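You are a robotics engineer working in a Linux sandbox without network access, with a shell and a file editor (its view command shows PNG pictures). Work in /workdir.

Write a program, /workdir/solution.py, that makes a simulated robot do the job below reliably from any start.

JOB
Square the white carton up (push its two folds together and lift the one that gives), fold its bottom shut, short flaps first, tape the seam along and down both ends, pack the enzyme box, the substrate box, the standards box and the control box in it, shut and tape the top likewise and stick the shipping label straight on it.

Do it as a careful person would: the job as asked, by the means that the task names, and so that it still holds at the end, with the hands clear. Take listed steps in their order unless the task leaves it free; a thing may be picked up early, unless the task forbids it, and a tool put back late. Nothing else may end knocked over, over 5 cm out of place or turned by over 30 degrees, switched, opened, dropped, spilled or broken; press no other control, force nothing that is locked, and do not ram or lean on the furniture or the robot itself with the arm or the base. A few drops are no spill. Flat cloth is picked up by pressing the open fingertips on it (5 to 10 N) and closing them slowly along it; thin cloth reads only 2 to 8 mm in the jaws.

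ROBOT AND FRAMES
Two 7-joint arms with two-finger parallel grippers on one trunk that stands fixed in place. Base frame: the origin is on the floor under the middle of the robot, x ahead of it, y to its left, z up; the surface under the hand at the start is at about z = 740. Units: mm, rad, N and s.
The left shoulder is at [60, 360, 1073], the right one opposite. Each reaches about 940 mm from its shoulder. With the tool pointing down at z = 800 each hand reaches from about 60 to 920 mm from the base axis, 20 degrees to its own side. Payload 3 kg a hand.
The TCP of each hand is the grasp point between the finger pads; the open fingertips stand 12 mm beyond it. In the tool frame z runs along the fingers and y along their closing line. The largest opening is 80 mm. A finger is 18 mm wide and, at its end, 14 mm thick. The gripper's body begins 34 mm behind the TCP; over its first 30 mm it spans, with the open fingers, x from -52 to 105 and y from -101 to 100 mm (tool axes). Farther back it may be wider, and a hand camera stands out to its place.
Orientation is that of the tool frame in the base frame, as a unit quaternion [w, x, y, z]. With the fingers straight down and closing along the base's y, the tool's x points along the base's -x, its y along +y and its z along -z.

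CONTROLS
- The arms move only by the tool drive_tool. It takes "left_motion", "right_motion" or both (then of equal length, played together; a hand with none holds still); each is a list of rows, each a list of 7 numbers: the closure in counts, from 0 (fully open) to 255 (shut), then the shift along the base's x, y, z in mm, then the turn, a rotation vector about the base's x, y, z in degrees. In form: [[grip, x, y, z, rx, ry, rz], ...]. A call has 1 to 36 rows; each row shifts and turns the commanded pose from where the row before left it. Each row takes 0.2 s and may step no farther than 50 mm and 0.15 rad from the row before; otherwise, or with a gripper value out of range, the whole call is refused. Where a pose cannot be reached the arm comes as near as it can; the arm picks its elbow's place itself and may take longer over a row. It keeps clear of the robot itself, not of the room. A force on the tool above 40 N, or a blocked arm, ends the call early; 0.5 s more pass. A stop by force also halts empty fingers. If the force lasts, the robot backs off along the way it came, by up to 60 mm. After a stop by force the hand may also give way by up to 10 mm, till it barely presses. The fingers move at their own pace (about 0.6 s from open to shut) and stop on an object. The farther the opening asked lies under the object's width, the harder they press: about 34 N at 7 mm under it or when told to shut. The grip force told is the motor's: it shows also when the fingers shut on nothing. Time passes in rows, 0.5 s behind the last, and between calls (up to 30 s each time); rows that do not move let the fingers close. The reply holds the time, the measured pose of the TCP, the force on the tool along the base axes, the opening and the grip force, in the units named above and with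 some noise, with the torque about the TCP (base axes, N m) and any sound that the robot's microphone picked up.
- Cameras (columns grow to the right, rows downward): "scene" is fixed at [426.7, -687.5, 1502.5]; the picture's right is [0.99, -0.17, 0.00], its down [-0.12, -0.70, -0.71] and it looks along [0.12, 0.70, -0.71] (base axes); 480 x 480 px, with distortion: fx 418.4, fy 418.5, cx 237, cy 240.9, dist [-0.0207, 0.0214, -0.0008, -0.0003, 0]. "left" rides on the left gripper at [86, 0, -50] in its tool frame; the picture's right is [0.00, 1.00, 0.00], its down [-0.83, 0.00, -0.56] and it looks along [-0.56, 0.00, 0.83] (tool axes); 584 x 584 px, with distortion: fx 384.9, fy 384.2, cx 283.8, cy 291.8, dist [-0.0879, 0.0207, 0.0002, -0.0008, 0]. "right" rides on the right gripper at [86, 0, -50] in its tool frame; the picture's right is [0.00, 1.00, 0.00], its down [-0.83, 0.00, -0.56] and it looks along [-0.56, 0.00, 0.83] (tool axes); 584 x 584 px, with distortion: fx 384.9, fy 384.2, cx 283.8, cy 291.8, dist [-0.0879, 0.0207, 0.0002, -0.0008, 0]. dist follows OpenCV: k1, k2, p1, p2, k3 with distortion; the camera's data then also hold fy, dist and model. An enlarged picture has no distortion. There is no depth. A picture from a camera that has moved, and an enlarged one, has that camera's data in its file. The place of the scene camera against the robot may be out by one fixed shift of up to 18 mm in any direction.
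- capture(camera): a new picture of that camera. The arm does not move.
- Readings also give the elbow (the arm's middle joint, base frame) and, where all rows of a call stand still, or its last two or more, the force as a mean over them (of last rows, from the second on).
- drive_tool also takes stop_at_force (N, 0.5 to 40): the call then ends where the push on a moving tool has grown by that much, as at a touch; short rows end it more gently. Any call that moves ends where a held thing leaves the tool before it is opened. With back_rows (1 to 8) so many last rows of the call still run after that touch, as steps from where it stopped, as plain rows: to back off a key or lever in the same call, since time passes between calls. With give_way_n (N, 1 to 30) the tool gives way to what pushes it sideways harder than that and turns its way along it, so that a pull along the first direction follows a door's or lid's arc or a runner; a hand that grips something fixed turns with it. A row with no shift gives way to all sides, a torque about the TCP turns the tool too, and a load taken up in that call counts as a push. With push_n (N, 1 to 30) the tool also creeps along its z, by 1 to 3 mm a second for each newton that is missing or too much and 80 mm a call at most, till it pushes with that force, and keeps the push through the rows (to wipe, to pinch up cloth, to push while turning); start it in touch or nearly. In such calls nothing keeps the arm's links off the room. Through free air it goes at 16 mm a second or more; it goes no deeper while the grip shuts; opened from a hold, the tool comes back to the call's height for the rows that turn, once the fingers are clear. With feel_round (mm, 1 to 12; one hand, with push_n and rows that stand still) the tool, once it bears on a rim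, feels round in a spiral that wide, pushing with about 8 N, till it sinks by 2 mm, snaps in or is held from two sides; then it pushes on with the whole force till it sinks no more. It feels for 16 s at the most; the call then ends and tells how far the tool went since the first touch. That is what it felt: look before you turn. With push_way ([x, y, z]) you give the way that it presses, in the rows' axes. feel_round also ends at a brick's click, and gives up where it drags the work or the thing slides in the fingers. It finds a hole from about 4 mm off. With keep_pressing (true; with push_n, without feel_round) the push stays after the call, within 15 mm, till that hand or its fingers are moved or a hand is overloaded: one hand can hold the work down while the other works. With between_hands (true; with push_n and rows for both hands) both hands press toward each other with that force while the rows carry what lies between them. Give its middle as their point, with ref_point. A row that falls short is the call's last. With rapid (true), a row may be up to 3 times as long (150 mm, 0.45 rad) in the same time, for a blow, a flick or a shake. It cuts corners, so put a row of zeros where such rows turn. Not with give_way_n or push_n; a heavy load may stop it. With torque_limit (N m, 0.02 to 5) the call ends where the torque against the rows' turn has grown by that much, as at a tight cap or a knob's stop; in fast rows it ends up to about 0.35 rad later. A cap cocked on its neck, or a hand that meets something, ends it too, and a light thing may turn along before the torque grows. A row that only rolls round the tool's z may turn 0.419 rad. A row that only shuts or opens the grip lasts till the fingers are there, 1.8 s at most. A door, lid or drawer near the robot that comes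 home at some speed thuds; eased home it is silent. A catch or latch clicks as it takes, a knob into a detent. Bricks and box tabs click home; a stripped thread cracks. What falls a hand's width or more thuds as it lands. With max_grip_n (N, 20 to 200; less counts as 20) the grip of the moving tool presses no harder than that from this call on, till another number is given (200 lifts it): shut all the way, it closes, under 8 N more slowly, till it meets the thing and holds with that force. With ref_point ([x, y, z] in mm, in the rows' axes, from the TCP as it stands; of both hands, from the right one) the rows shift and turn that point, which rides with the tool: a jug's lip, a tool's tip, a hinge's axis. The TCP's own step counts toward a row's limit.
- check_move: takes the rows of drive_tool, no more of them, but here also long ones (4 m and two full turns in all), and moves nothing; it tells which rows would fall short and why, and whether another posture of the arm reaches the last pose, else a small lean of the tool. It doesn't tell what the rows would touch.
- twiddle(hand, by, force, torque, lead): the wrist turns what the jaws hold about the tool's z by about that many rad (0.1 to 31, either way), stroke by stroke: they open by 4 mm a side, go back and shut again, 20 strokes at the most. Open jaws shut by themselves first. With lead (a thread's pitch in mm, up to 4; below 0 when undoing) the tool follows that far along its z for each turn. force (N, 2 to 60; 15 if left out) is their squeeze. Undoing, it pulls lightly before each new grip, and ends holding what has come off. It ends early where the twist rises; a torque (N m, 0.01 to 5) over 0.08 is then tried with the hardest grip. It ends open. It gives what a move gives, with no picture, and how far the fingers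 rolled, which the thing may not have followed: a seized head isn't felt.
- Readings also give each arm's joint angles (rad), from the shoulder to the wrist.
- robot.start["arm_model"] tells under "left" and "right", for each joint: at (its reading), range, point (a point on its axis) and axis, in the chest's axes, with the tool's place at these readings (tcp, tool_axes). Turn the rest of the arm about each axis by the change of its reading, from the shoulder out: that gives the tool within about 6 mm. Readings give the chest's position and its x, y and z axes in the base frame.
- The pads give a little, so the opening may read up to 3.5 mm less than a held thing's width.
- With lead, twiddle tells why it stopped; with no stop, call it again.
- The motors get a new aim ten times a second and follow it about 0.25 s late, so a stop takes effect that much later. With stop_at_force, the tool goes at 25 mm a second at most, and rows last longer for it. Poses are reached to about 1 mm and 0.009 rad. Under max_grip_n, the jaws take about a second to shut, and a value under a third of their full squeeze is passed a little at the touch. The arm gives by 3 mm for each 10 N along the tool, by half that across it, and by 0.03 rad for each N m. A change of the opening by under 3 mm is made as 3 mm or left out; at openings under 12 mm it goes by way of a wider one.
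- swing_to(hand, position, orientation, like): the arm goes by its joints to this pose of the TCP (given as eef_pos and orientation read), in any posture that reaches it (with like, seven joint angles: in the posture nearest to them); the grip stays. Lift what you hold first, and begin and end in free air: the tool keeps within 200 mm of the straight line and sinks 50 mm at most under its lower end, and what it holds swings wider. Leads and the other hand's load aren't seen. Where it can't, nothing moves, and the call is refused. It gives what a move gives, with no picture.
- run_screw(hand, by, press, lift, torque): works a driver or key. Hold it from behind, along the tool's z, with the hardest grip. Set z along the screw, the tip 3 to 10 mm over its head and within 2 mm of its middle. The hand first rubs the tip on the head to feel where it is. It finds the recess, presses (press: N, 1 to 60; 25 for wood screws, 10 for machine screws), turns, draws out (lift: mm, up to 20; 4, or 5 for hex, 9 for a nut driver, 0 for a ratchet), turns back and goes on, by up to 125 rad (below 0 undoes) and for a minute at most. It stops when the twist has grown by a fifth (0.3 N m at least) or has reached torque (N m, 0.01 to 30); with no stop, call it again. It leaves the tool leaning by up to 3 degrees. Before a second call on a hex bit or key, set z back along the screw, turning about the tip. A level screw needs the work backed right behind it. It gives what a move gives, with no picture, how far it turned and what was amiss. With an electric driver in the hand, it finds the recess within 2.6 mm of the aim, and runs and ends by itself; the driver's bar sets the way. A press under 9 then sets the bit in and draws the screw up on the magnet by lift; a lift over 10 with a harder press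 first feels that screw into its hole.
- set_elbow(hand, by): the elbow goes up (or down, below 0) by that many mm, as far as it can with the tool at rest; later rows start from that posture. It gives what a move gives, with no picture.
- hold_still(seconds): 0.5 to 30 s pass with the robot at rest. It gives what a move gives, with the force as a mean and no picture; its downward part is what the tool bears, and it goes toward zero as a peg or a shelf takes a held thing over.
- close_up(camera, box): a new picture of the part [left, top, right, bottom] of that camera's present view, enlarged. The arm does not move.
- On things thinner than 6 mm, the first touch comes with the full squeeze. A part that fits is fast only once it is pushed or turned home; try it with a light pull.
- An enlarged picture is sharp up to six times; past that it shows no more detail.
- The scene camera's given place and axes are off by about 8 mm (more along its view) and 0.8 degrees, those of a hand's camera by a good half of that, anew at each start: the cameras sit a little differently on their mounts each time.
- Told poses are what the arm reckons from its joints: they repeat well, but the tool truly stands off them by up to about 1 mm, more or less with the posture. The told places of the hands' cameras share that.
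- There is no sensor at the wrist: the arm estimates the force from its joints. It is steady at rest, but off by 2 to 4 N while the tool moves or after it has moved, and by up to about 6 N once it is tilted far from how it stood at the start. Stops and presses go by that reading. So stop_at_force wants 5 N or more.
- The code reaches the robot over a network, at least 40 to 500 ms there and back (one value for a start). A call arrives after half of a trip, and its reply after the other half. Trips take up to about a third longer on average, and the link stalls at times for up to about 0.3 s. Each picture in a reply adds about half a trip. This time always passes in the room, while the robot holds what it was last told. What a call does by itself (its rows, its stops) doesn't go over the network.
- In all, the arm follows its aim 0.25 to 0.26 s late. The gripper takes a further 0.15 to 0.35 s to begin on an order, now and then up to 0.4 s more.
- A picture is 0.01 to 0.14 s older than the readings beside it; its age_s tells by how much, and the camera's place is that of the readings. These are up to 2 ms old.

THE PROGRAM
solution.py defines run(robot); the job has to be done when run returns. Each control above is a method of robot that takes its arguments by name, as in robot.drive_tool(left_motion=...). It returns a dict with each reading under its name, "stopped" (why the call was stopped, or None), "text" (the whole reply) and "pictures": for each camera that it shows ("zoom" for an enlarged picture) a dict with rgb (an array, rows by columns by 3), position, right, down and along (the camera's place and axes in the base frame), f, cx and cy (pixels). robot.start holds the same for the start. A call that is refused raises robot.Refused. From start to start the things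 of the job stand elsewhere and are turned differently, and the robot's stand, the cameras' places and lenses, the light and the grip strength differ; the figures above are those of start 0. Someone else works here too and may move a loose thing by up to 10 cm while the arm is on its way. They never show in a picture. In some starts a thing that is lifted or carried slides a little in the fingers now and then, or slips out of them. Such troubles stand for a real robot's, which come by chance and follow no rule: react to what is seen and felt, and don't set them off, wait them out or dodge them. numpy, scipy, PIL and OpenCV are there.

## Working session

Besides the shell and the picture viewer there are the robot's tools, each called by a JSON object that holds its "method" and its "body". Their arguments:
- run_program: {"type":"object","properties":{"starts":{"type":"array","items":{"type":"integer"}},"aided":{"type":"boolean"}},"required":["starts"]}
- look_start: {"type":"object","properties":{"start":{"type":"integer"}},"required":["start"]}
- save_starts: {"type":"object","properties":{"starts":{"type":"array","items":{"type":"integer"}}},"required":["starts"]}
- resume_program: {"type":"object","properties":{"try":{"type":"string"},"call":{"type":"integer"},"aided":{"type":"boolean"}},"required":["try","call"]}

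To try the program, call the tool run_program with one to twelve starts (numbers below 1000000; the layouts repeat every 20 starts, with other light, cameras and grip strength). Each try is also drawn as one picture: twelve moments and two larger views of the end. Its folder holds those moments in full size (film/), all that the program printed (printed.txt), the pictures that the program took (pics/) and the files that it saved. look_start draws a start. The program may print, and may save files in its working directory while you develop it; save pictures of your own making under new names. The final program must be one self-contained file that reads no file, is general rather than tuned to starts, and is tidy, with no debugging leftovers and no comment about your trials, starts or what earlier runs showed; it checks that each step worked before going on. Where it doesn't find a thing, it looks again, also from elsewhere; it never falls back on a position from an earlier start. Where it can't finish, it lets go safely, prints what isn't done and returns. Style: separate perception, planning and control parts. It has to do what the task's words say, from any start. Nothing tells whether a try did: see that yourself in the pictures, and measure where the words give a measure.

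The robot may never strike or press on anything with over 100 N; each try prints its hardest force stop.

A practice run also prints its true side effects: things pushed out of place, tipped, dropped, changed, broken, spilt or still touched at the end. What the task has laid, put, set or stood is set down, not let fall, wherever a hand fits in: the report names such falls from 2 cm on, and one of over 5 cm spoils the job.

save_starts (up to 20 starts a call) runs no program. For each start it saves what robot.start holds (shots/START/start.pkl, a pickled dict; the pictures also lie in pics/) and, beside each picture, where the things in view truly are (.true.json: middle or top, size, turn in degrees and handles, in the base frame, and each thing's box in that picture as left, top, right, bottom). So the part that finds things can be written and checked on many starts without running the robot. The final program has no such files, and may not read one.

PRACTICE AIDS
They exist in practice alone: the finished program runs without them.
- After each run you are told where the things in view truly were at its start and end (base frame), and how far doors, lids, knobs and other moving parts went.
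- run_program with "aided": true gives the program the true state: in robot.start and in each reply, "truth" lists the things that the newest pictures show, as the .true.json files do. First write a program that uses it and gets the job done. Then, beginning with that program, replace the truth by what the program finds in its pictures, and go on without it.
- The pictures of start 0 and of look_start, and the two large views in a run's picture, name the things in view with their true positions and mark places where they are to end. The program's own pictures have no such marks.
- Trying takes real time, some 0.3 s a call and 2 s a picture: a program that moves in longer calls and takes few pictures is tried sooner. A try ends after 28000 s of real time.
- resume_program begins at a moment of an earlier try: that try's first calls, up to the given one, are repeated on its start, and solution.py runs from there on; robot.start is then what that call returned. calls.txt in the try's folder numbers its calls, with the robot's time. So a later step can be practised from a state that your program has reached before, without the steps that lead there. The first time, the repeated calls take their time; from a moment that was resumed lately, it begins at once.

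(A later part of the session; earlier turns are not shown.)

{"method": "run_program", "body": {"starts": [2,3], "aided": true}}

```text
start 2: the program ran to its end; ended at 179 s after 86 calls; force stops 0; side effects: kit carton right is still touched; picture: runs/070_start2/film.png
truly, at the start (base frame, mm): white carton middle [671.0, 225.0, 742.0], turned -87.0 degrees; enzyme box middle [654.0, 442.0, 758.0], turned 118.0 degrees; white carton inside top [626.0, 222.0, 828.0], turned -87.0 degrees; substrate box middle [657.0, 589.0, 759.0], turned 10.0 degrees; standards box middle [510.0, 508.0, 757.0], turned -178.0 degrees; control box middle [778.0, 455.0, 756.0], turned -38.0 degrees; shipping label middle [662.0, -315.0, 815.0], turned -112.0 degrees; white carton back wall middle [680.0, 55.0, 752.0], turned to 178.0 degrees (shut 90.0, open 0.0); white carton back bottom flap middle [587.0, 50.0, 752.0], turned to 0.0 degrees (shut 90.0, open 0.0); white carton right bottom flap middle [592.0, 15.0, 745.0], turned to -0.0 degrees (shut 90.0, open 0.0); blue tape gun middle [643.0, -131.0, 769.0], turned -3.0 degrees; white carton left bottom flap middle [579.0, 255.0, 749.0], turned to 0.0 degrees (shut 90.0, open 0.0); white carton back top flap middle [774.0, 61.0, 752.0], turned to 0.0 degrees (shut 90.0, open 0.0); white carton right top flap middle [772.0, 25.0, 745.0], turned to -0.0 degrees (shut 90.0, open 0.0); white carton front bottom flap middle [577.0, 220.0, 742.0], turned to 0.0 degrees (shut 90.0, open 0.0); white carton left wall middle [669.0, 260.0, 749.0], turned to 2.0 degrees (shut 90.0, open 0.0)
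truly, at the end (base frame, mm): white carton middle [590.0, 305.0, 742.0], turned -90.0 degrees; enzyme box middle [586.0, 648.0, 758.0], turned 99.0 degrees; substrate box middle [670.0, 647.0, 759.0], turned 100.0 degrees; standards box middle [502.0, 647.0, 757.0], turned -80.0 degrees; control box middle [753.0, 647.0, 756.0], turned 99.0 degrees; shipping label middle [662.0, -315.0, 815.0], turned -112.0 degrees; white carton back wall middle [590.0, 340.0, 912.0], turned to 78.2 degrees (shut 90.0, open 0.0); white carton right wall middle [591.0, 201.0, 827.0], turned to 101.8 degrees (shut 90.0, open 0.0); white carton back top flap middle [684.0, 341.0, 912.0], turned to 0.1 degrees (shut 90.0, open 0.0); white carton back bottom flap middle [496.0, 340.0, 912.0], turned to 0.1 degrees (shut 90.0, open 0.0); white carton right top flap middle [681.0, 201.0, 827.0], turned to 0.0 degrees (shut 90.0, open 0.0); white carton right bottom flap middle [501.0, 200.0, 827.0], turned to -0.0 degrees (shut 90.0, open 0.0); white carton left wall middle [590.0, 444.0, 826.0], turned to 101.8 degrees (shut 90.0, open 0.0); white carton front bottom flap middle [497.0, 305.0, 742.0], turned to 0.3 degrees (shut 90.0, open 0.0); white carton front top flap middle [684.0, 306.0, 742.0], turned to 0.0 degrees (shut 90.0, open 0.0); white carton left top flap middle [680.0, 445.0, 826.0], turned to 0.0 degrees (shut 90.0, open 0.0)
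truly, parts that move: white carton back wall turns from 90 (shut) to 0 (open) degrees: 178 at the start, 78.2 to 178 on the way, 78.2 at the end; white carton back bottom flap turns from 90 (shut) to 0 (open) degrees: 0 at the start, 0 to 0.1 on the way, 0.1 at the end; white carton right bottom flap turns from 90 (shut) to 0 (open) degrees: -0 at the start, -0 to -0 on the way, -0 at the end; white carton left bottom flap turns from 90 (shut) to 0 (open) degrees: 0 at the start, 0 to 0 on the way, 0 at the end; white carton back top flap turns from 90 (shut) to 0 (open) degrees: 0 at the start, 0 to 0.1 on the way, 0.1 at the end; white carton right top flap turns from 90 (shut) to 0 (open) degrees: -0 at the start, -0 to -0 on the way, 0 at the end; white carton front bottom flap turns from 90 (shut) to 0 (open) degrees: 0 at the start, 0 to 0.3 on the way, 0.3 at the end; white carton left wall turns from 90 (shut) to 0 (open) degrees: 2 at the start, 2 to 101.8 on the way, 101.8 at the end
TROUBLE square 83 the right hand fell 97 mm short

start 3: the program ran to its end; ended at 1237 s after 517 calls; force stops 0; side effects: none; picture: runs/070_start3/film.png
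truly, at the start (base frame, mm): white carton middle [470.0, 62.0, 742.0], turned -87.0 degrees; enzyme box middle [389.0, 265.0, 758.0], turned 73.0 degrees; white carton inside top [426.0, 60.0, 828.0], turned -87.0 degrees; substrate box middle [482.0, 383.0, 759.0], turned -27.0 degrees; standards box middle [707.0, 86.0, 757.0], turned 11.0 degrees; control box middle [572.0, 250.0, 756.0], turned -13.0 degrees; shipping label middle [405.0, -495.0, 815.0], turned -89.0 degrees; white carton back top flap middle [572.0, -103.0, 752.0], turned to 0.0 degrees (shut 90.0, open 0.0); white carton back wall middle [478.0, -107.0, 752.0], turned to 178.0 degrees (shut 90.0, open 0.0); white carton right wall middle [480.0, -143.0, 745.0], turned to 2.0 degrees (shut 90.0, open 0.0); white carton front top flap middle [564.0, 67.0, 742.0], turned to 0.0 degrees (shut 90.0, open 0.0); white carton back bottom flap middle [385.0, -112.0, 752.0], turned to 0.0 degrees (shut 90.0, open 0.0); white carton right bottom flap middle [390.0, -147.0, 745.0], turned to -0.0 degrees (shut 90.0, open 0.0); blue tape gun middle [567.0, -292.0, 769.0], turned 1.0 degrees; white carton left top flap middle [559.0, 102.0, 749.0], turned to 0.0 degrees (shut 90.0, open 0.0); white carton left wall middle [469.0, 97.0, 749.0], turned to 2.0 degrees (shut 90.0, open 0.0)
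truly, at the end (base frame, mm): white carton middle [436.0, 75.0, 792.0], turned 78.0 degrees; shipping label middle [481.0, 76.0, 845.0], turned -13.0 degrees; white carton right top flap middle [539.0, 137.0, 839.0], turned to 90.4 degrees (shut 90.0, open 0.0); white carton left top flap middle [503.0, -17.0, 839.0], turned to 90.0 degrees (shut 90.0, open 0.0); white carton front top flap middle [478.0, 66.0, 843.0], turned to 90.2 degrees (shut 90.0, open 0.0); white carton back top flap middle [565.0, 54.0, 843.0], turned to 90.1 degrees (shut 90.0, open 0.0); white carton right wall middle [547.0, 179.0, 792.0], turned to 87.8 degrees (shut 90.0, open 0.0); white carton left wall middle [496.0, -59.0, 792.0], turned to 87.8 degrees (shut 90.0, open 0.0); white carton back wall middle [607.0, 45.0, 792.0], turned to 92.2 degrees (shut 90.0, open 0.0); blue tape gun middle [568.0, -292.0, 769.0], turned 1.0 degrees; leaflet middle [902.0, -35.0, 873.0], turned -89.0 degrees
truly, parts that move: white carton back top flap turns from 90 (shut) to 0 (open) degrees: 0 at the start, -86.3 to 90.3 on the way, 90.1 at the end; white carton back wall turns from 90 (shut) to 0 (open) degrees: 178 at the start, 45.1 to 178 on the way, 92.2 at the end; white carton right wall turns from 90 (shut) to 0 (open) degrees: 2 at the start, 2 to 134.9 on the way, 87.8 at the end; white carton front top flap turns from 90 (shut) to 0 (open) degrees: 0 at the start, -86.5 to 90.3 on the way, 90.2 at the end; white carton back bottom flap turns from 90 (shut) to 0 (open) degrees: 0 at the start, -85.5 to 90.3 on the way, 90 at the end; white carton right bottom flap turns from 90 (shut) to 0 (open) degrees: -0 at the start, -0 to 149.7 on the way, 89.7 at the end; white carton left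 top flap turns from 90 (shut) to 0 (open) degrees: 0 at the start, -35.9 to 121.5 on the way, 90 at the end; white carton left wall turns from 90 (shut) to 0 (open) degrees: 2 at the start, 2 to 134.9 on the way, 87.8 at the end
AGAIN tape1 161 the arm stopped: stopped in row 17 (right hand): the held thing left the tool; the commanded pose is now the measured one
  off 169 tape1 find_carton {'left': 36.6, 'right': 36.6}
  tape_cover 237 [1.0, 1.0, 1.0]
  tape_cover 471 [1.0, 1.0, 1.0]
  print_cover 517 0.22
label [  7.9  42.5 105. ] -0.8751511593837051 [844.0, 845.0]
```

```bash
cd /workdir && ./p runs/070_start2 2>/dev/null | tail -22 || cat runs/070_start2/log.txt | tail -22; cat p; echo; grep -n "" runs/070_start3/log.txt | sed -n 20,140p | cut -c1-170
```

```text
#!/bin/bash
cd /workdir/runs; d=${1:-$(ls -d * | sort -n | tail -1)}; cat $d/log.txt
20:  78 press l[ 1 -2  0]w50.1q-0.6,0.5,0.6,2.4,0.9,0.5,-2.4 r[ 0 -3 18]w80.0q0.8,0.4,-0.1,2.0,0.2,0.7,0.6 
21:  81 over l[0 0 0]w50.1q-0.7,-0.2,0.5,2.4,0.1,0.9,-1.9 r[-2 -1  2]w80.0q0.9,0.7,-0.1,1.5,0.1,0.9,0.8 
22:  87 tube  518.6 149.1 -0.2 89.3  s0.77  
23:stand 88 220.9
24:  97 tube  518.7 64.4 0.0 78.6  s0.78  
25:  swing 100 left [-0.8, -0.5, 0.6, 2.4, 0.3, 1.1, -0.4]
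26:  104 pinch l[0 0 0]w80.0q-0.1,-0.4,-0.0,2.4,-0.0,1.1,-0.2 r[-1 -2 -1]w3.1q0.4,0.5,0.8,2.5,-2.2,1.7,1.2 
27:  106 stood l[0 0 0]w80.0q-0.1,-0.4,-0.0,2.4,-0.0,1.1,-0.2 r[-1  0  2]w3.2q0.2,0.1,0.5,2.1,-0.1,0.8,0.7 
28:open1 108 278.6
29:  112 carton  531.1 60.3 -0.3 187.0 0.0 -1.2 0.7 -0.6 -4.2  s0.71  
30:  115 spread l[-1 -5  4]w60.1q0.4,0.0,-0.1,2.4,0.3,0.7,-1.5 r[-1  4  4]w60.1q-0.0,0.1,0.5,2.3,0.1,0.7,-1.2 
31:  120 carton  531.2 59.7 -0.3 187.0 -41.5 -41.3 1.7 0.6 -3.9  s0.72  
32:fold1 121 304.1
33:  126 short l[-4 -1 -1]w80.0q-0.3,1.0,1.0,1.5,-1.0,1.3,-0.6 r[ 4 -1  0]w80.0q-0.0,0.4,1.0,2.2,-0.5,0.9,-0.3 
34:  swing 133 left [-1.6, 1.1, 2.1, 2.4, -0.8, 1.3, -0.4]
35:  133 carton  531.6 59.4 -3.2 187.0 -41.5 -40.9 94.1 94.1 -2.5  s0.73  
36:  138 long l[-3 -4 22]w69.9q2.3,-0.4,-1.9,2.4,0.5,0.5,-1.7 r[ 2  2 13]w69.9q-0.1,0.3,0.8,2.2,0.7,0.4,-1.6 
37:  144 carton  532.5 60.4 -3.3 187.0 53.2 53.3 94.1 94.1 -1.5  s0.62  
38:tape1 145 374.2
39:  149 carton  532.8 60.2 -3.2 187.0 53.3 53.3 94.1 94.1 -1.2  s0.61  
40:  153 carton  533.5 61.3 -3.3 187.0 90.0 90.0 94.1 94.1 -1.2  s0.67  
41:  157 gun  566.5 -291.4 1.3  s0.00  
42:AGAIN tape1 161 the arm stopped: stopped in row 17 (right hand): the held thing left the tool; the commanded pose is now the measured one
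43:  swing 165 right [-1.0, -0.5, 0.8, 2.4, 0.4, 1.2, -0.5]
44:  169 carton  532.4 61.3 -2.7 187.0 90.0 90.0 94.1 94.1 -1.9  s0.53  {'left': 36.6, 'right': 36.6}
45:  off 169 tape1 find_carton {'left': 36.6, 'right': 36.6}
46:  175 carton  533.3 60.8 -3.1 187.0 90.0 90.0 94.1 94.1 -1.9  s0.66  
47:  179 gun  547.1 -262.6 -48.2  s0.00  
48:  181 gun  547.4 -261.9 -48.0  s0.00  
49:  185 raised l[ 1  0 18]w44.2q0.5,-0.0,0.1,2.5,-0.4,0.4,0.9 r[-3 -4 -5]w21.8q-0.7,0.6,0.5,2.3,1.3,1.8,0.4 
50:  188 free l[ 1  0 18]w44.2q0.5,-0.0,0.1,2.5,-0.4,0.4,0.9 r[-3 -3 -4]w21.8q-0.2,0.8,0.7,1.6,1.7,1.2,0.7 
51:  189 up l[-1  0 18]w44.2q0.5,-0.0,0.2,2.5,-0.4,0.4,0.9 r[ 5 -4 -7]w22.4q-0.2,0.7,0.7,1.7,1.7,1.2,0.6 rip2
52:  190 edge l[ 1 -1 17]w44.2q0.5,-0.0,0.2,2.5,-0.4,0.4,0.9 r[-1 -4 -6]w21.8q-0.3,0.7,0.7,1.7,1.8,1.2,0.7 rip1
53:  200 top 7 l[ 1 -1 17]w44.3q0.5,-0.0,0.2,2.5,-0.4,0.4,0.9 r[-1 -2  4]w21.8q-0.2,0.8,0.7,1.6,1.8,1.2,0.9 
54:  201 top l[ 2 -1 17]w44.3q0.5,-0.0,0.2,2.5,-0.4,0.4,0.9 r[-1 -2  6]w21.8q-0.3,0.6,0.8,1.9,1.9,1.2,0.8 rip2
55:  204 end l[-2 -1  0]w44.5q0.4,-0.3,-0.2,2.8,-0.3,0.4,0.3 r[-1 -3 -7]w21.8q-0.5,0.1,1.0,2.4,2.2,1.4,0.6 rip4
56:  211 round l[-4  0 10]w79.6q0.7,0.4,-0.2,1.9,0.1,0.8,0.4 r[-1 -3 -6]w21.8q-0.7,-0.4,1.6,2.8,2.3,1.8,-0.9 
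57:  218 wall -132 l[ 2 -2  8]w79.6q0.7,0.4,-0.2,1.9,0.1,0.8,0.4 r[-8 -3 -6]w21.8q-0.7,-0.4,1.6,2.8,2.3,1.8,-0.9 rip1
58:  219 near wall l[ 5 -1  8]w79.6q0.7,0.4,-0.2,1.9,0.1,0.8,0.4 r[-8 -2 -4]w21.8q-1.0,-0.5,1.9,2.8,2.4,1.9,-0.9 rip2
59:  heard 222 snap
60:  222 cut 41 l[ 3 -1  8]w79.6q0.7,0.4,-0.2,1.9,0.1,0.8,0.4 r[-3 -1 -4]w21.8q-0.9,-0.2,1.6,2.7,2.2,1.8,-0.3 
61:  229 laid l[-1  1  1]w79.6q0.5,0.1,-0.3,2.1,0.0,0.9,0.1 r[ 0  1 -4]w21.8q-0.2,0.5,0.3,2.2,-0.2,0.8,0.2 
62:  234 carton  533.3 61.4 -3.2 187.0 90.0 90.0 94.1 94.1 -1.3  s0.61  
63:  tape_cover 237 [1.0, 1.0, 1.0]
64:flip 238 573.9
65:  243 squeeze l[2 8 2]w79.6q2.1,-0.9,-2.1,2.3,0.8,0.6,-2.4 r[ -3 -11   0]w80.0q0.2,0.5,0.1,2.2,1.8,1.0,-2.7 
66:open2 247 605.6
67:  swing 252 left [2.1, 1.0, -2.2, 2.4, 0.9, 1.5, -1.7]
68:  252 carton  519.8 61.2 -0.1 102.8 0.5 0.4 0.1 -0.7 1.9  s0.70  
69:  255 spread l[-2 -2  5]w59.5q0.8,0.2,-0.5,2.5,0.6,0.5,-1.8 r[0 2 3]w59.9q0.2,0.3,0.3,2.3,0.2,0.4,-1.2 
70:  260 carton  517.9 63.2 -0.2 102.8 -41.7 -44.5 0.9 -0.4 2.4  s0.71  
71:  265 near flap l[-1  1  2]w3.1q0.6,0.5,-0.2,1.9,0.3,0.8,-1.4 r[-1 -3 -1]w0.0q0.3,0.1,0.6,2.4,0.0,0.5,-0.7 
72:  271 carton  518.2 67.5 -2.2 102.8 -41.4 -41.8 -34.0 -0.7 2.4  s0.72  
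73:enzyme 272 657.8
74:  276 box enzyme 380.7 495.1 100.4 (70, 45, 36)  s0.76 [(0.83), (0.18), (0.23)] 
75:  285 down l[-1 -1  2]w43.4q0.6,0.7,0.1,1.8,-0.2,1.2,-1.0 r[-3  0 -1]w80.0q-0.2,-0.4,0.0,2.4,0.0,1.1,-0.2 
76:  291 box enzyme 457.2 23.8 88.1 (70, 45, 36) [-59. -46.] s0.76 [(0.83), (0.36), (0.29)] 
77:  295 carton  518.1 67.1 -2.2 102.8 -41.6 -41.7 -34.1 -0.3 2.4  s0.73  
78:substrate 296 716.6
79:  300 box substrate 465.1 494.2 100.0 (80, 50, 38)  s0.73 [(0.8), (0.03), (0.14)] 
80:  309 down l[0 0 0]w48.6q0.8,0.7,-0.1,1.8,-0.2,1.3,-1.0 r[-3 -1  0]w80.0q-0.4,-0.4,0.2,2.4,0.1,1.1,-0.2 
81:  314 box substrate 450.7 111.5 77.5 (80, 50, 38) [-69.  42.] s0.90 [(0.97), (0.46), 0] 
82:  318 carton  515.1 68.9 -1.9 102.8 -42.7 -41.9 -33.9 -0.2 2.3  s0.72  
83:standards 319 771.1
84:  323 box standards 632.7 493.7 99.8 (75, 42, 34)  s0.82 [(0.89), (0.33), (0.26)] 
85:  332 down l[-1  0  0]w40.3q1.1,0.7,-0.5,2.0,-0.0,0.7,-0.9 r[-1  1  2]w80.0q-0.6,-0.4,0.4,2.4,0.2,1.1,-0.3 
86:  337 box standards 520.4 42.9 89.0 (75, 42, 34) [  6. -26.] s0.80 [(0.88), (0.6), (0.11)] 
87:  341 carton  515.0 68.7 -1.9 102.8 -41.4 -41.7 -33.9 -0.2 2.3  s0.73  
88:control 342 820.4
89:  swing 345 left [0.8, -0.6, -0.8, 2.4, -0.5, 1.2, 0.2]
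90:  347 box control 548.7 493.1 100.4 (60, 40, 32)  s0.91 [(0.99), (0.23), (0.33)] 
91:  356 down l[ 0 -2  0]w39.4q0.5,0.7,0.2,2.0,-0.7,1.1,-0.4 r[-1 -2  1]w80.0q-0.7,-0.4,0.5,2.4,0.2,1.1,-0.4 
92:  361 box control 521.8 116.8 86.6 (60, 40, 32) [ 5. 48.] s0.68 [(0.75), (0.68), (0.44)] 
93:  365 carton  514.9 68.8 -1.9 102.8 -41.7 -41.8 -34.1 -0.4 2.3  s0.73  
94:fold2 366 869.6
95:  373 short l[-4  0  0]w80.0q-0.2,0.9,0.8,1.6,-0.9,1.1,-0.6 r[1 1 2]w80.0q-1.2,-0.8,2.1,2.1,0.8,0.9,-1.2 
96:  swing 380 left [-1.7, 0.9, 2.2, 2.4, -0.7, 1.3, -0.5]
97:  380 carton  515.4 66.9 -0.7 102.8 -41.6 -43.8 71.6 89.5 2.3  s0.77  
98:  383 rim l[ 0 -1  0]w80.0q0.7,-0.5,-0.4,2.4,-0.1,1.1,-0.9 r[-4 -4 16]w50.3q-0.0,0.5,0.8,2.2,-0.6,0.6,-0.3 
99:  394 long l[ 0 -1 26]w69.9q2.3,-0.5,-1.9,2.6,0.5,0.1,-1.7 r[ 0  0 17]w69.8q0.2,0.4,0.6,2.3,1.3,0.3,-2.0 
100:  400 carton  515.7 67.7 -0.9 102.8 51.6 52.0 71.6 89.5 2.3  s0.67  
101:tape2 401 971.0
102:  405 carton  515.5 67.7 -0.8 102.8 51.6 50.7 71.6 89.5 2.1  s0.66  
103:  409 carton  515.6 68.3 -0.9 102.8 90.0 90.0 71.6 89.5 2.1  s0.56  
104:  413 gun  568.0 -292.0 1.2  s0.00  
105:  415 gun  568.1 -291.9 1.0  s0.00  
106:  419 raised l[-1  1 17]w44.2q0.5,0.2,0.1,2.5,-0.7,0.2,1.2 r[-1 -3 -6]w21.8q-0.9,0.7,0.6,2.2,1.2,1.8,0.5 
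107:  422 free l[-1  1 18]w44.2q0.5,0.2,0.1,2.5,-0.7,0.2,1.2 r[-1 -1 -7]w21.8q-0.2,1.0,0.7,1.6,1.6,1.2,0.6 
108:  423 up l[-1  1 17]w44.3q0.5,0.2,0.1,2.5,-0.7,0.2,1.2 r[ 7 -2 -7]w22.4q-0.3,0.9,0.8,1.7,1.6,1.2,0.5 rip3
109:  424 edge l[-1  1 17]w44.3q0.5,0.2,0.1,2.5,-0.7,0.2,1.2 r[-3 -1 -6]w21.8q-0.3,0.9,0.8,1.7,1.7,1.2,0.6 rip1
110:  433 top 8 l[-1  1 17]w44.3q0.5,0.2,0.1,2.5,-0.7,0.2,1.2 r[ 0 -3  3]w21.8q-0.2,0.9,0.8,1.6,1.7,1.2,0.8 
111:  434 top l[ 0  1 16]w44.3q0.5,0.2,0.1,2.5,-0.7,0.2,1.2 r[ 0 -3  4]w21.8q-0.3,0.8,0.8,1.9,1.8,1.2,0.6 rip2
112:  437 end l[ 2 -2 -2]w44.6q0.3,-0.1,-0.2,2.9,-0.4,0.1,0.4 r[ 0 -2 -8]w21.8q-0.5,0.5,1.1,2.4,2.0,1.3,0.3 rip4
113:  444 round l[-3  3 13]w79.6q0.7,0.5,-0.2,2.0,0.1,0.6,0.4 r[ 0 -2 -4]w21.8q-0.2,0.5,0.9,2.7,1.9,1.2,-1.5 
114:  451 wall -132 l[ 1  1 12]w79.6q0.7,0.5,-0.2,2.0,0.1,0.6,0.4 r[-7  0 -6]w21.8q-0.2,0.5,0.9,2.7,1.9,1.2,-1.4 rip1
115:  452 near wall l[ 3  1 11]w79.6q0.7,0.5,-0.2,2.0,0.1,0.6,0.4 r[-8 -1 -6]w21.8q-0.1,0.7,0.8,2.6,1.8,1.2,-1.5 rip2
116:  heard 456 snap
117:  456 cut 38 l[ 2  1 12]w79.6q0.7,0.5,-0.2,2.0,0.1,0.6,0.4 r[-5 -1 -7]w21.8q-0.4,0.5,1.0,2.6,1.8,1.4,-0.6 
118:  463 laid l[ 0 -1  0]w79.6q0.4,0.2,-0.3,2.3,0.1,0.7,0.1 r[-1  0 -4]w21.8q-0.6,0.6,0.7,2.2,-0.5,0.9,0.4 
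119:  468 carton  516.5 67.4 -0.9 102.8 90.0 90.0 71.6 89.5 2.1  s0.62  
120:  tape_cover 471 [1.0, 1.0, 1.0]
121:label 472 1125.1
122:  swing 475 right [-2.4, 0.6, 2.3, 2.4, -0.5, 1.2, 0.2]
123:  482 carton  520.9 59.4 77.9 102.8 90.0 90.0 71.6 89.5 1.8  s0.56  
124:  486 label  405.7 -495.2 1.3  s0.90  
125:  489 at label l[0 0 0]w79.6q-0.2,-0.4,0.0,2.4,0.0,1.1,-0.2 r[-2  0  0]w59.5q-0.7,0.1,-0.1,2.8,1.3,1.0,-0.7 
126:  490 pinched l[0 0 0]w79.6q-0.2,-0.4,0.0,2.4,0.0,1.1,-0.2 r[-9  2 15]w2.9q-0.7,0.1,-0.1,2.8,1.3,1.0,-0.7 
127:  492 peeled l[ 0 -1 -1]w79.6q-0.2,-0.4,0.0,2.4,0.0,1.1,-0.2 r[ 0 -2  0]w0.1q-0.8,-0.4,-0.0,2.8,1.1,1.1,-0.2 
128:  495 over l[ 0 -1 -1]w79.6q-0.2,-0.4,0.0,2.4,0.0,1.1,-0.2 r[ 0 -2 -1]w0.1q-0.1,0.4,0.6,2.1,1.1,1.1,-0.5 
129:  496 draped l[ 0  0 -1]w79.6q-0.2,-0.4,0.0,2.4,0.0,1.1,-0.2 r[ 0 -2 -1]w0.1q0.0,0.5,0.5,2.1,1.0,1.0,-0.3 
130:  499 pinned l[-3 -3 16]w10.5q0.4,0.2,0.0,2.4,0.8,0.6,-2.0 r[  2   4 -10]w0.1q0.0,0.5,0.5,2.1,1.0,1.0,-0.3 
131:  501 off l[-1 -2 12]w10.5q0.4,0.2,0.0,2.4,0.8,0.5,-2.0 r[ 0  0 -2]w16.1q-0.0,0.4,0.5,2.2,1.0,1.0,-0.3 
132:  512 pressed l[-3  0 13]w10.9q0.5,0.3,0.1,2.3,0.8,0.5,-1.9 r[ 0 -1  0]w16.1q-0.3,0.0,0.4,2.3,0.9,1.4,-0.4 
133:  print_cover 517 0.22
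134:label [  7.9  42.5 105. ] -0.8751511593837051 [844.0, 845.0]
```

View /workdir/runs/070_start3/film.png

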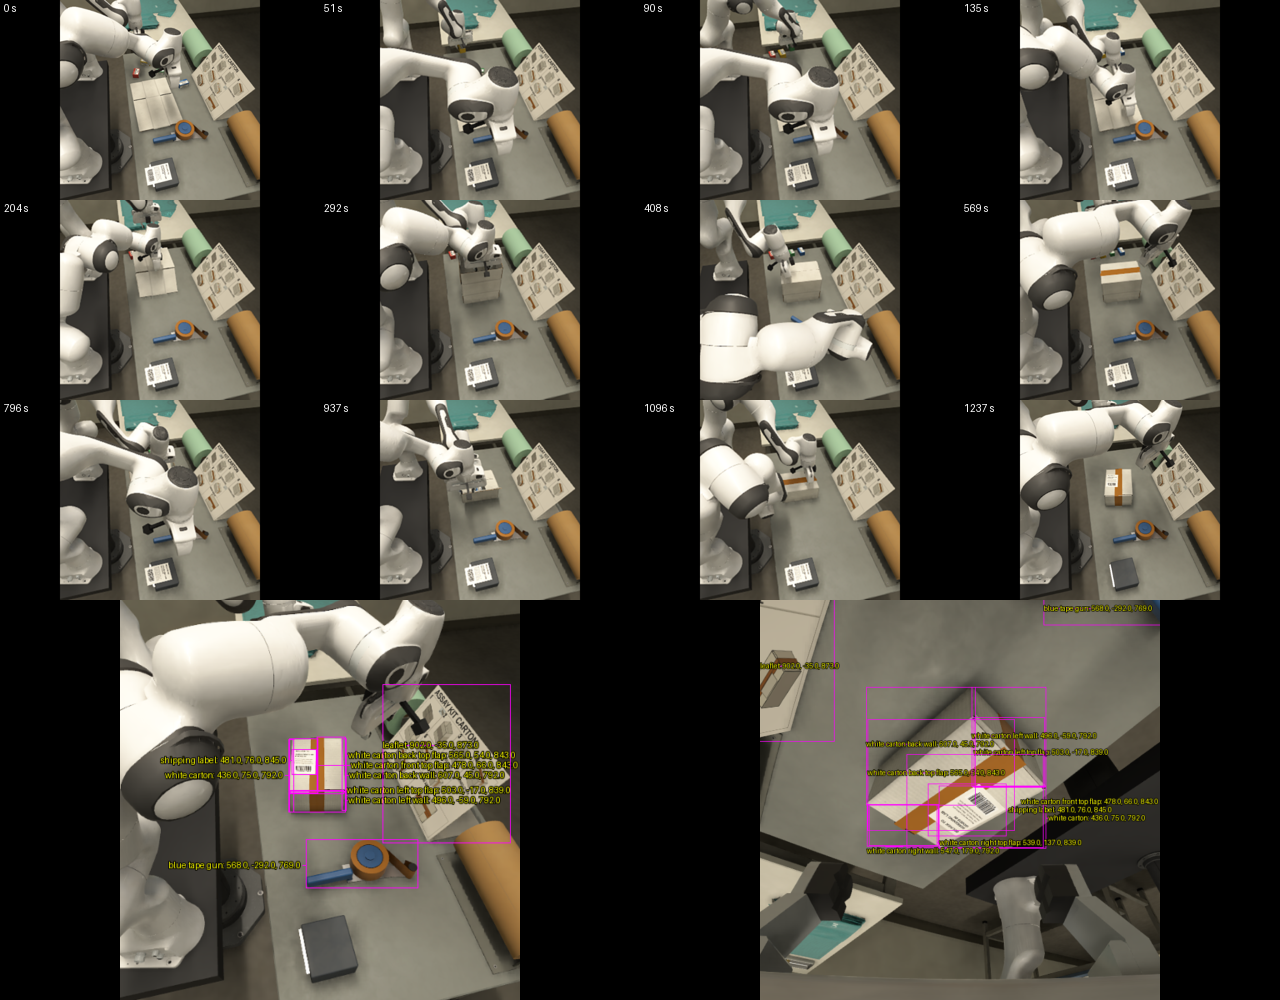

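```bash
cd /workdir && cat tmp/ed.py && cat tmp/smoke.py && cat runs/070_start2/log.txt | cut -c1-150 && sed -n 1,19p runs/070_start3/log.txt | cut -c1-150; grep -n "left the tool" -B3 runs/070_start3/calls.txt | cut -c1-250 | head; sed -n 158,163p runs/070_start3/calls.txt | cut -c1-200
```

```text
def sub(f,a,b,c=1):
    f='/workdir/'+(f if '/' in f or f=='b' else 'src/'+f+'.py'); s=open(f).read(); assert a in s,(f,a); open(f,'w').write(s.replace(a,b,c))
def redef(f,name,new):
    """replace the def/class `name` (at any indent) by new text"""
    import re
    f='/workdir/src/'+f+'.py'; L=open(f).read().split('\n')
    i=next(k for k,l in enumerate(L) if re.match(r'\s*(def|class) '+name+r'\b',l)); ind=len(L[i])-len(L[i].lstrip())
    j=i+1
    while j<len(L) and (not L[j].strip() or len(L[j])-len(L[j].lstrip())>ind): j+=1
    while not L[j-1].strip(): j-=1
    L[i:j]=new.strip('\n').split('\n'); open(f,'w').write('\n'.join(L))
"""runs solution.py on an ideal fake robot with stubbed perception (catches name/shape errors)"""
import os,sys,builtins,dis,types; os.makedirs('/tmp/smoke',exist_ok=True); os.chdir('/tmp/smoke')
G={'__name__':'sol'}; import types as _t; m=_t.ModuleType('sol'); sys.modules['sol']=m; G=vars(m); code=compile(open('/workdir/solution.py').read(),'/workdir/solution.py','exec'); exec(code,G)
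def walk(c):
    for i in dis.get_instructions(c):
        if i.opname=='LOAD_GLOBAL' and i.argval not in G and not hasattr(builtins,i.argval): print('UNDEFINED',i.argval,c.co_name)
    for k in c.co_consts:
        if isinstance(k,types.CodeType): walk(k)
walk(code); G['FROM']=None; G['UPTO']=None
import numpy as np,inspect
from scipy.spatial.transform import Rotation as Ro
P=m.Place
class Robot:
    class Refused(Exception): pass
    def __init__(s): s.p={'left':np.array([500.,400,1030]),'right':np.array([400.,-40,1050])}; s.R={h:m.DOWN for h in s.p}; s.w={h:80 for h in s.p}; s.n=0; s.start=s.rep()
    def rep(s):
        s.n+=1; r={'time':0,'stopped':None,'heard':'rip rip snap','pictures':{c:None for c in('left','right','scene')}}
        for h in s.p: x,y,z,w=Ro.from_matrix(s.R[h]).as_quat(); r|={h+'_eef_pos':s.p[h].copy(),h+'_orientation':[w,x,y,z],h+'_grip_width':s.w[h],h+'_gripper_force':30,h+'_ft_force':[-s.n,0,s.n],h+'_torque':[0,0,0],h+'_joint angles':[0,0,0,2.2,0,1,0]}
        return r
    def drive_tool(s,**k):
        for h in s.p:
            for row in k.get(h+'_motion',[]):
                assert np.linalg.norm(row[1:4])<=50 and np.linalg.norm(row[4:])<=8.59 and len(k[h+'_motion'])<=36
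                s.p[h]=s.p[h]+row[1:4]; s.R[h]=Ro.from_rotvec(row[4:],degrees=True).as_matrix()@s.R[h]; w=80*(1-row[0]/255); F={f.function:f.frame.f_locals for f in inspect.stack(0)} if w==0 else {}
                s.w[h]=w if w else F['grip_box']['self'].boxes[F['grip_box']['name']].size[1]-1 if 'grip_box' in F else 22 if 'take_gun' in F else 3 if 'stand_bottom_up' in F else s.w[h]
        return s.rep()
    def swing_to(s,hand,position,orientation,**k): s.p[hand]=np.array(position); s.R[hand]=Ro.from_quat(np.roll(orientation,-1)).as_matrix(); return s.rep()
    def __getattr__(s,n): return lambda **k:s.rep()
class V:
    def __init__(s,*a): pass
    def remounted(s,a): return s
def job(): return next(f.frame.f_locals['self'] for f in inspect.stack(0) if isinstance(f.frame.f_locals.get('self'),m.Job))
B={'enzyme':(472,345,0),'substrate':(620,319,176),'standards':(834,297,85),'control':(542,499,8)}
def find_box(v,n,a,floor=0):
    j=job(); b=j.boxes.get(n) or m.Box(*B[n],m.BOX_SIZES[n])
    if floor and not j.carton.holds(b.at()):
        if not any(f.function=='pack' and 'goal' in f.frame.f_locals for f in inspect.stack(0)): raise m.NotSeen('')
    return b
G.update(View=V,fit_mounts=lambda v:dict(left=0,right=0),find_table=lambda v:m.Table(400,550,P(790,0,0)),find_gun=lambda *a:P(664,-334,0),search_tube=lambda *a:m.Tube(581,90,-3),find_label=lambda *a:P(581,-517,18),find_box=find_box,find_tube=lambda v,g:g,find_carton=lambda v,g:g,tape_cover=lambda *a:[1,1,1],print_cover=lambda *a:1)
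if os.path.exists('/workdir/tmp/smoke_more.py'): exec(open('/workdir/tmp/smoke_more.py').read())
r=Robot(); m.run(r); print('smoke ok',r.n)
survey 1 1.1
  19 gun  643.5 -131.2 -3.0  s0.00  
  19 tube  671.5 224.2 3.0 2.0  s0.74  
  19 label  661.8 -316.3 -21.4  s0.89  
  19 box enzyme 653.8 440.8 117.6 (70, 45, 36)  s0.83 [(0.91), (0.64), 0] 
  19 box substrate 657.2 588.5 10.4 (80, 50, 38)  s0.82 [(0.89), (0.51), 0] 
  19 box standards 510.9 507.0 1.7 (75, 42, 34)  s0.82 [(0.89), (0.63), 0] 
  19 box control 779.0 453.9 142.1 (60, 40, 32)  s0.80 [(0.88), (0.63), 0] 
park 20 37.1
  22 box substrate 657.7 588.7 9.7 (80, 50, 38)  s0.84 [(0.92), (0.09), (0.22)] 
  31 box standards 511.1 506.8 0.7 (75, 42, 34)  s0.78 [(0.84), (0.29), (0.04)] 
  40 box control 779.1 455.1 143.4 (60, 40, 32)  s0.84 [(0.9), (0.29), (0.22)] 
  49 box enzyme 652.5 441.4 119.8 (70, 45, 36)  s0.79 [(0.83), (0.18), (0.18)] 
square 57 115.8
  short 59 right 42 [0.31, 0.99, 0.28, 0.46, -0.2, 1.7, -1.39]
  61 tube  670.9 223.9 3.0 2.0  s0.76  
  66 drag l[-3  0  6]w59.3q0.4,0.8,-0.3,1.8,0.4,0.6,-0.1 r[-3 -2 10]w59.7q0.5,1.1,0.0,1.2,-0.0,0.9,0.5 
  short 70 right 7 [0.51, 0.96, 0.19, 0.52, -0.13, 1.66, -1.32]
  72 tube  593.6 308.4 0.9 2.0  s0.75  
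  77 down l[0 2 1]w49.5q0.2,0.6,-0.4,2.2,0.5,0.4,-2.1 r[1 1 2]w80.0q0.7,0.8,-0.1,1.8,0.4,0.5,0.3 
  81 press l[-1  0  0]w49.5q-0.2,0.6,-0.1,2.0,0.9,1.0,-2.5 r[ 0 -3 17]w80.0q0.9,0.9,-0.1,1.1,0.2,1.1,0.7 
  short 83 right 97 [0.89, 1.23, -0.13, 0.5, 0.16, 1.37, 0.8]
TROUBLE square 83 the right hand fell 97 mm short
  83  l[ 0  0 -1]w49.5q-0.1,0.2,-0.3,2.0,0.1,1.0,-2.0 r[ 1  1 11]w80.0q0.9,1.2,-0.1,0.5,0.2,1.4,0.8 
survey 1 1.1
  19 gun  566.5 -291.5 1.2  s0.00  
  19 tube  470.8 60.8 2.7 2.0  s0.78  
  19 label  405.5 -495.3 1.2  s0.90  
  19 box enzyme 388.4 263.1 71.4 (70, 45, 36)  s0.72 [(0.8), (0.48), 0] 
  19 box substrate 482.0 381.8 153.5 (80, 50, 38)  s0.75 [(0.83), (0.45), 0] 
  19 box standards 707.4 84.5 11.1 (75, 42, 34)  s0.87 [(0.94), (0.68), (0.17)] 
  19 box control 572.4 248.7 -13.5 (60, 40, 32)  s0.85 [(0.93), (0.62), (0.36)] 
park 20 36.7
  22 box substrate 482.3 381.1 153.3 (80, 50, 38)  s0.77 [(0.85), (0.14), (0.22)] 
  31 box enzyme 389.1 264.1 72.8 (70, 45, 36)  s0.89 [(0.97), (0.02), (0.31)] 
  40 box control 572.8 248.4 166.6 (60, 40, 32)  s0.79 [(0.87), (0.29), (0.26)] 
  49 box standards 708.2 84.9 10.4 (75, 42, 34)  s0.75 [(0.83), (0.31), (0.23)] 
square 57 114.8
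  swing 62 left [2.5, 0.6, -2.2, 2.3, 0.5, 1.3, -1.4]
  62 tube  470.4 61.8 2.7 2.0  s0.84  
  65 drag l[-2  3 10]w59.8q0.6,0.5,-0.1,2.3,0.1,0.3,0.5 r[-5 -2 12]w59.8q0.5,0.5,-0.0,2.4,0.1,0.3,0.3 
  71 tube  519.9 154.9 -0.3 2.0  s0.84  
  74 down l[ 0 -1  1]w50.1q0.3,0.5,-0.1,2.5,0.2,0.2,-1.6 r[-3  0  2]w80.0q0.4,0.5,0.1,2.3,0.6,0.3,-0.0 
158 400.2 s drive_tool
159 402.2 s drive_tool
160 404.1 s drive_tool
161 408.4 s drive_tool
162 410.0 s drive_tool
163 410.9 s drive_tool
```

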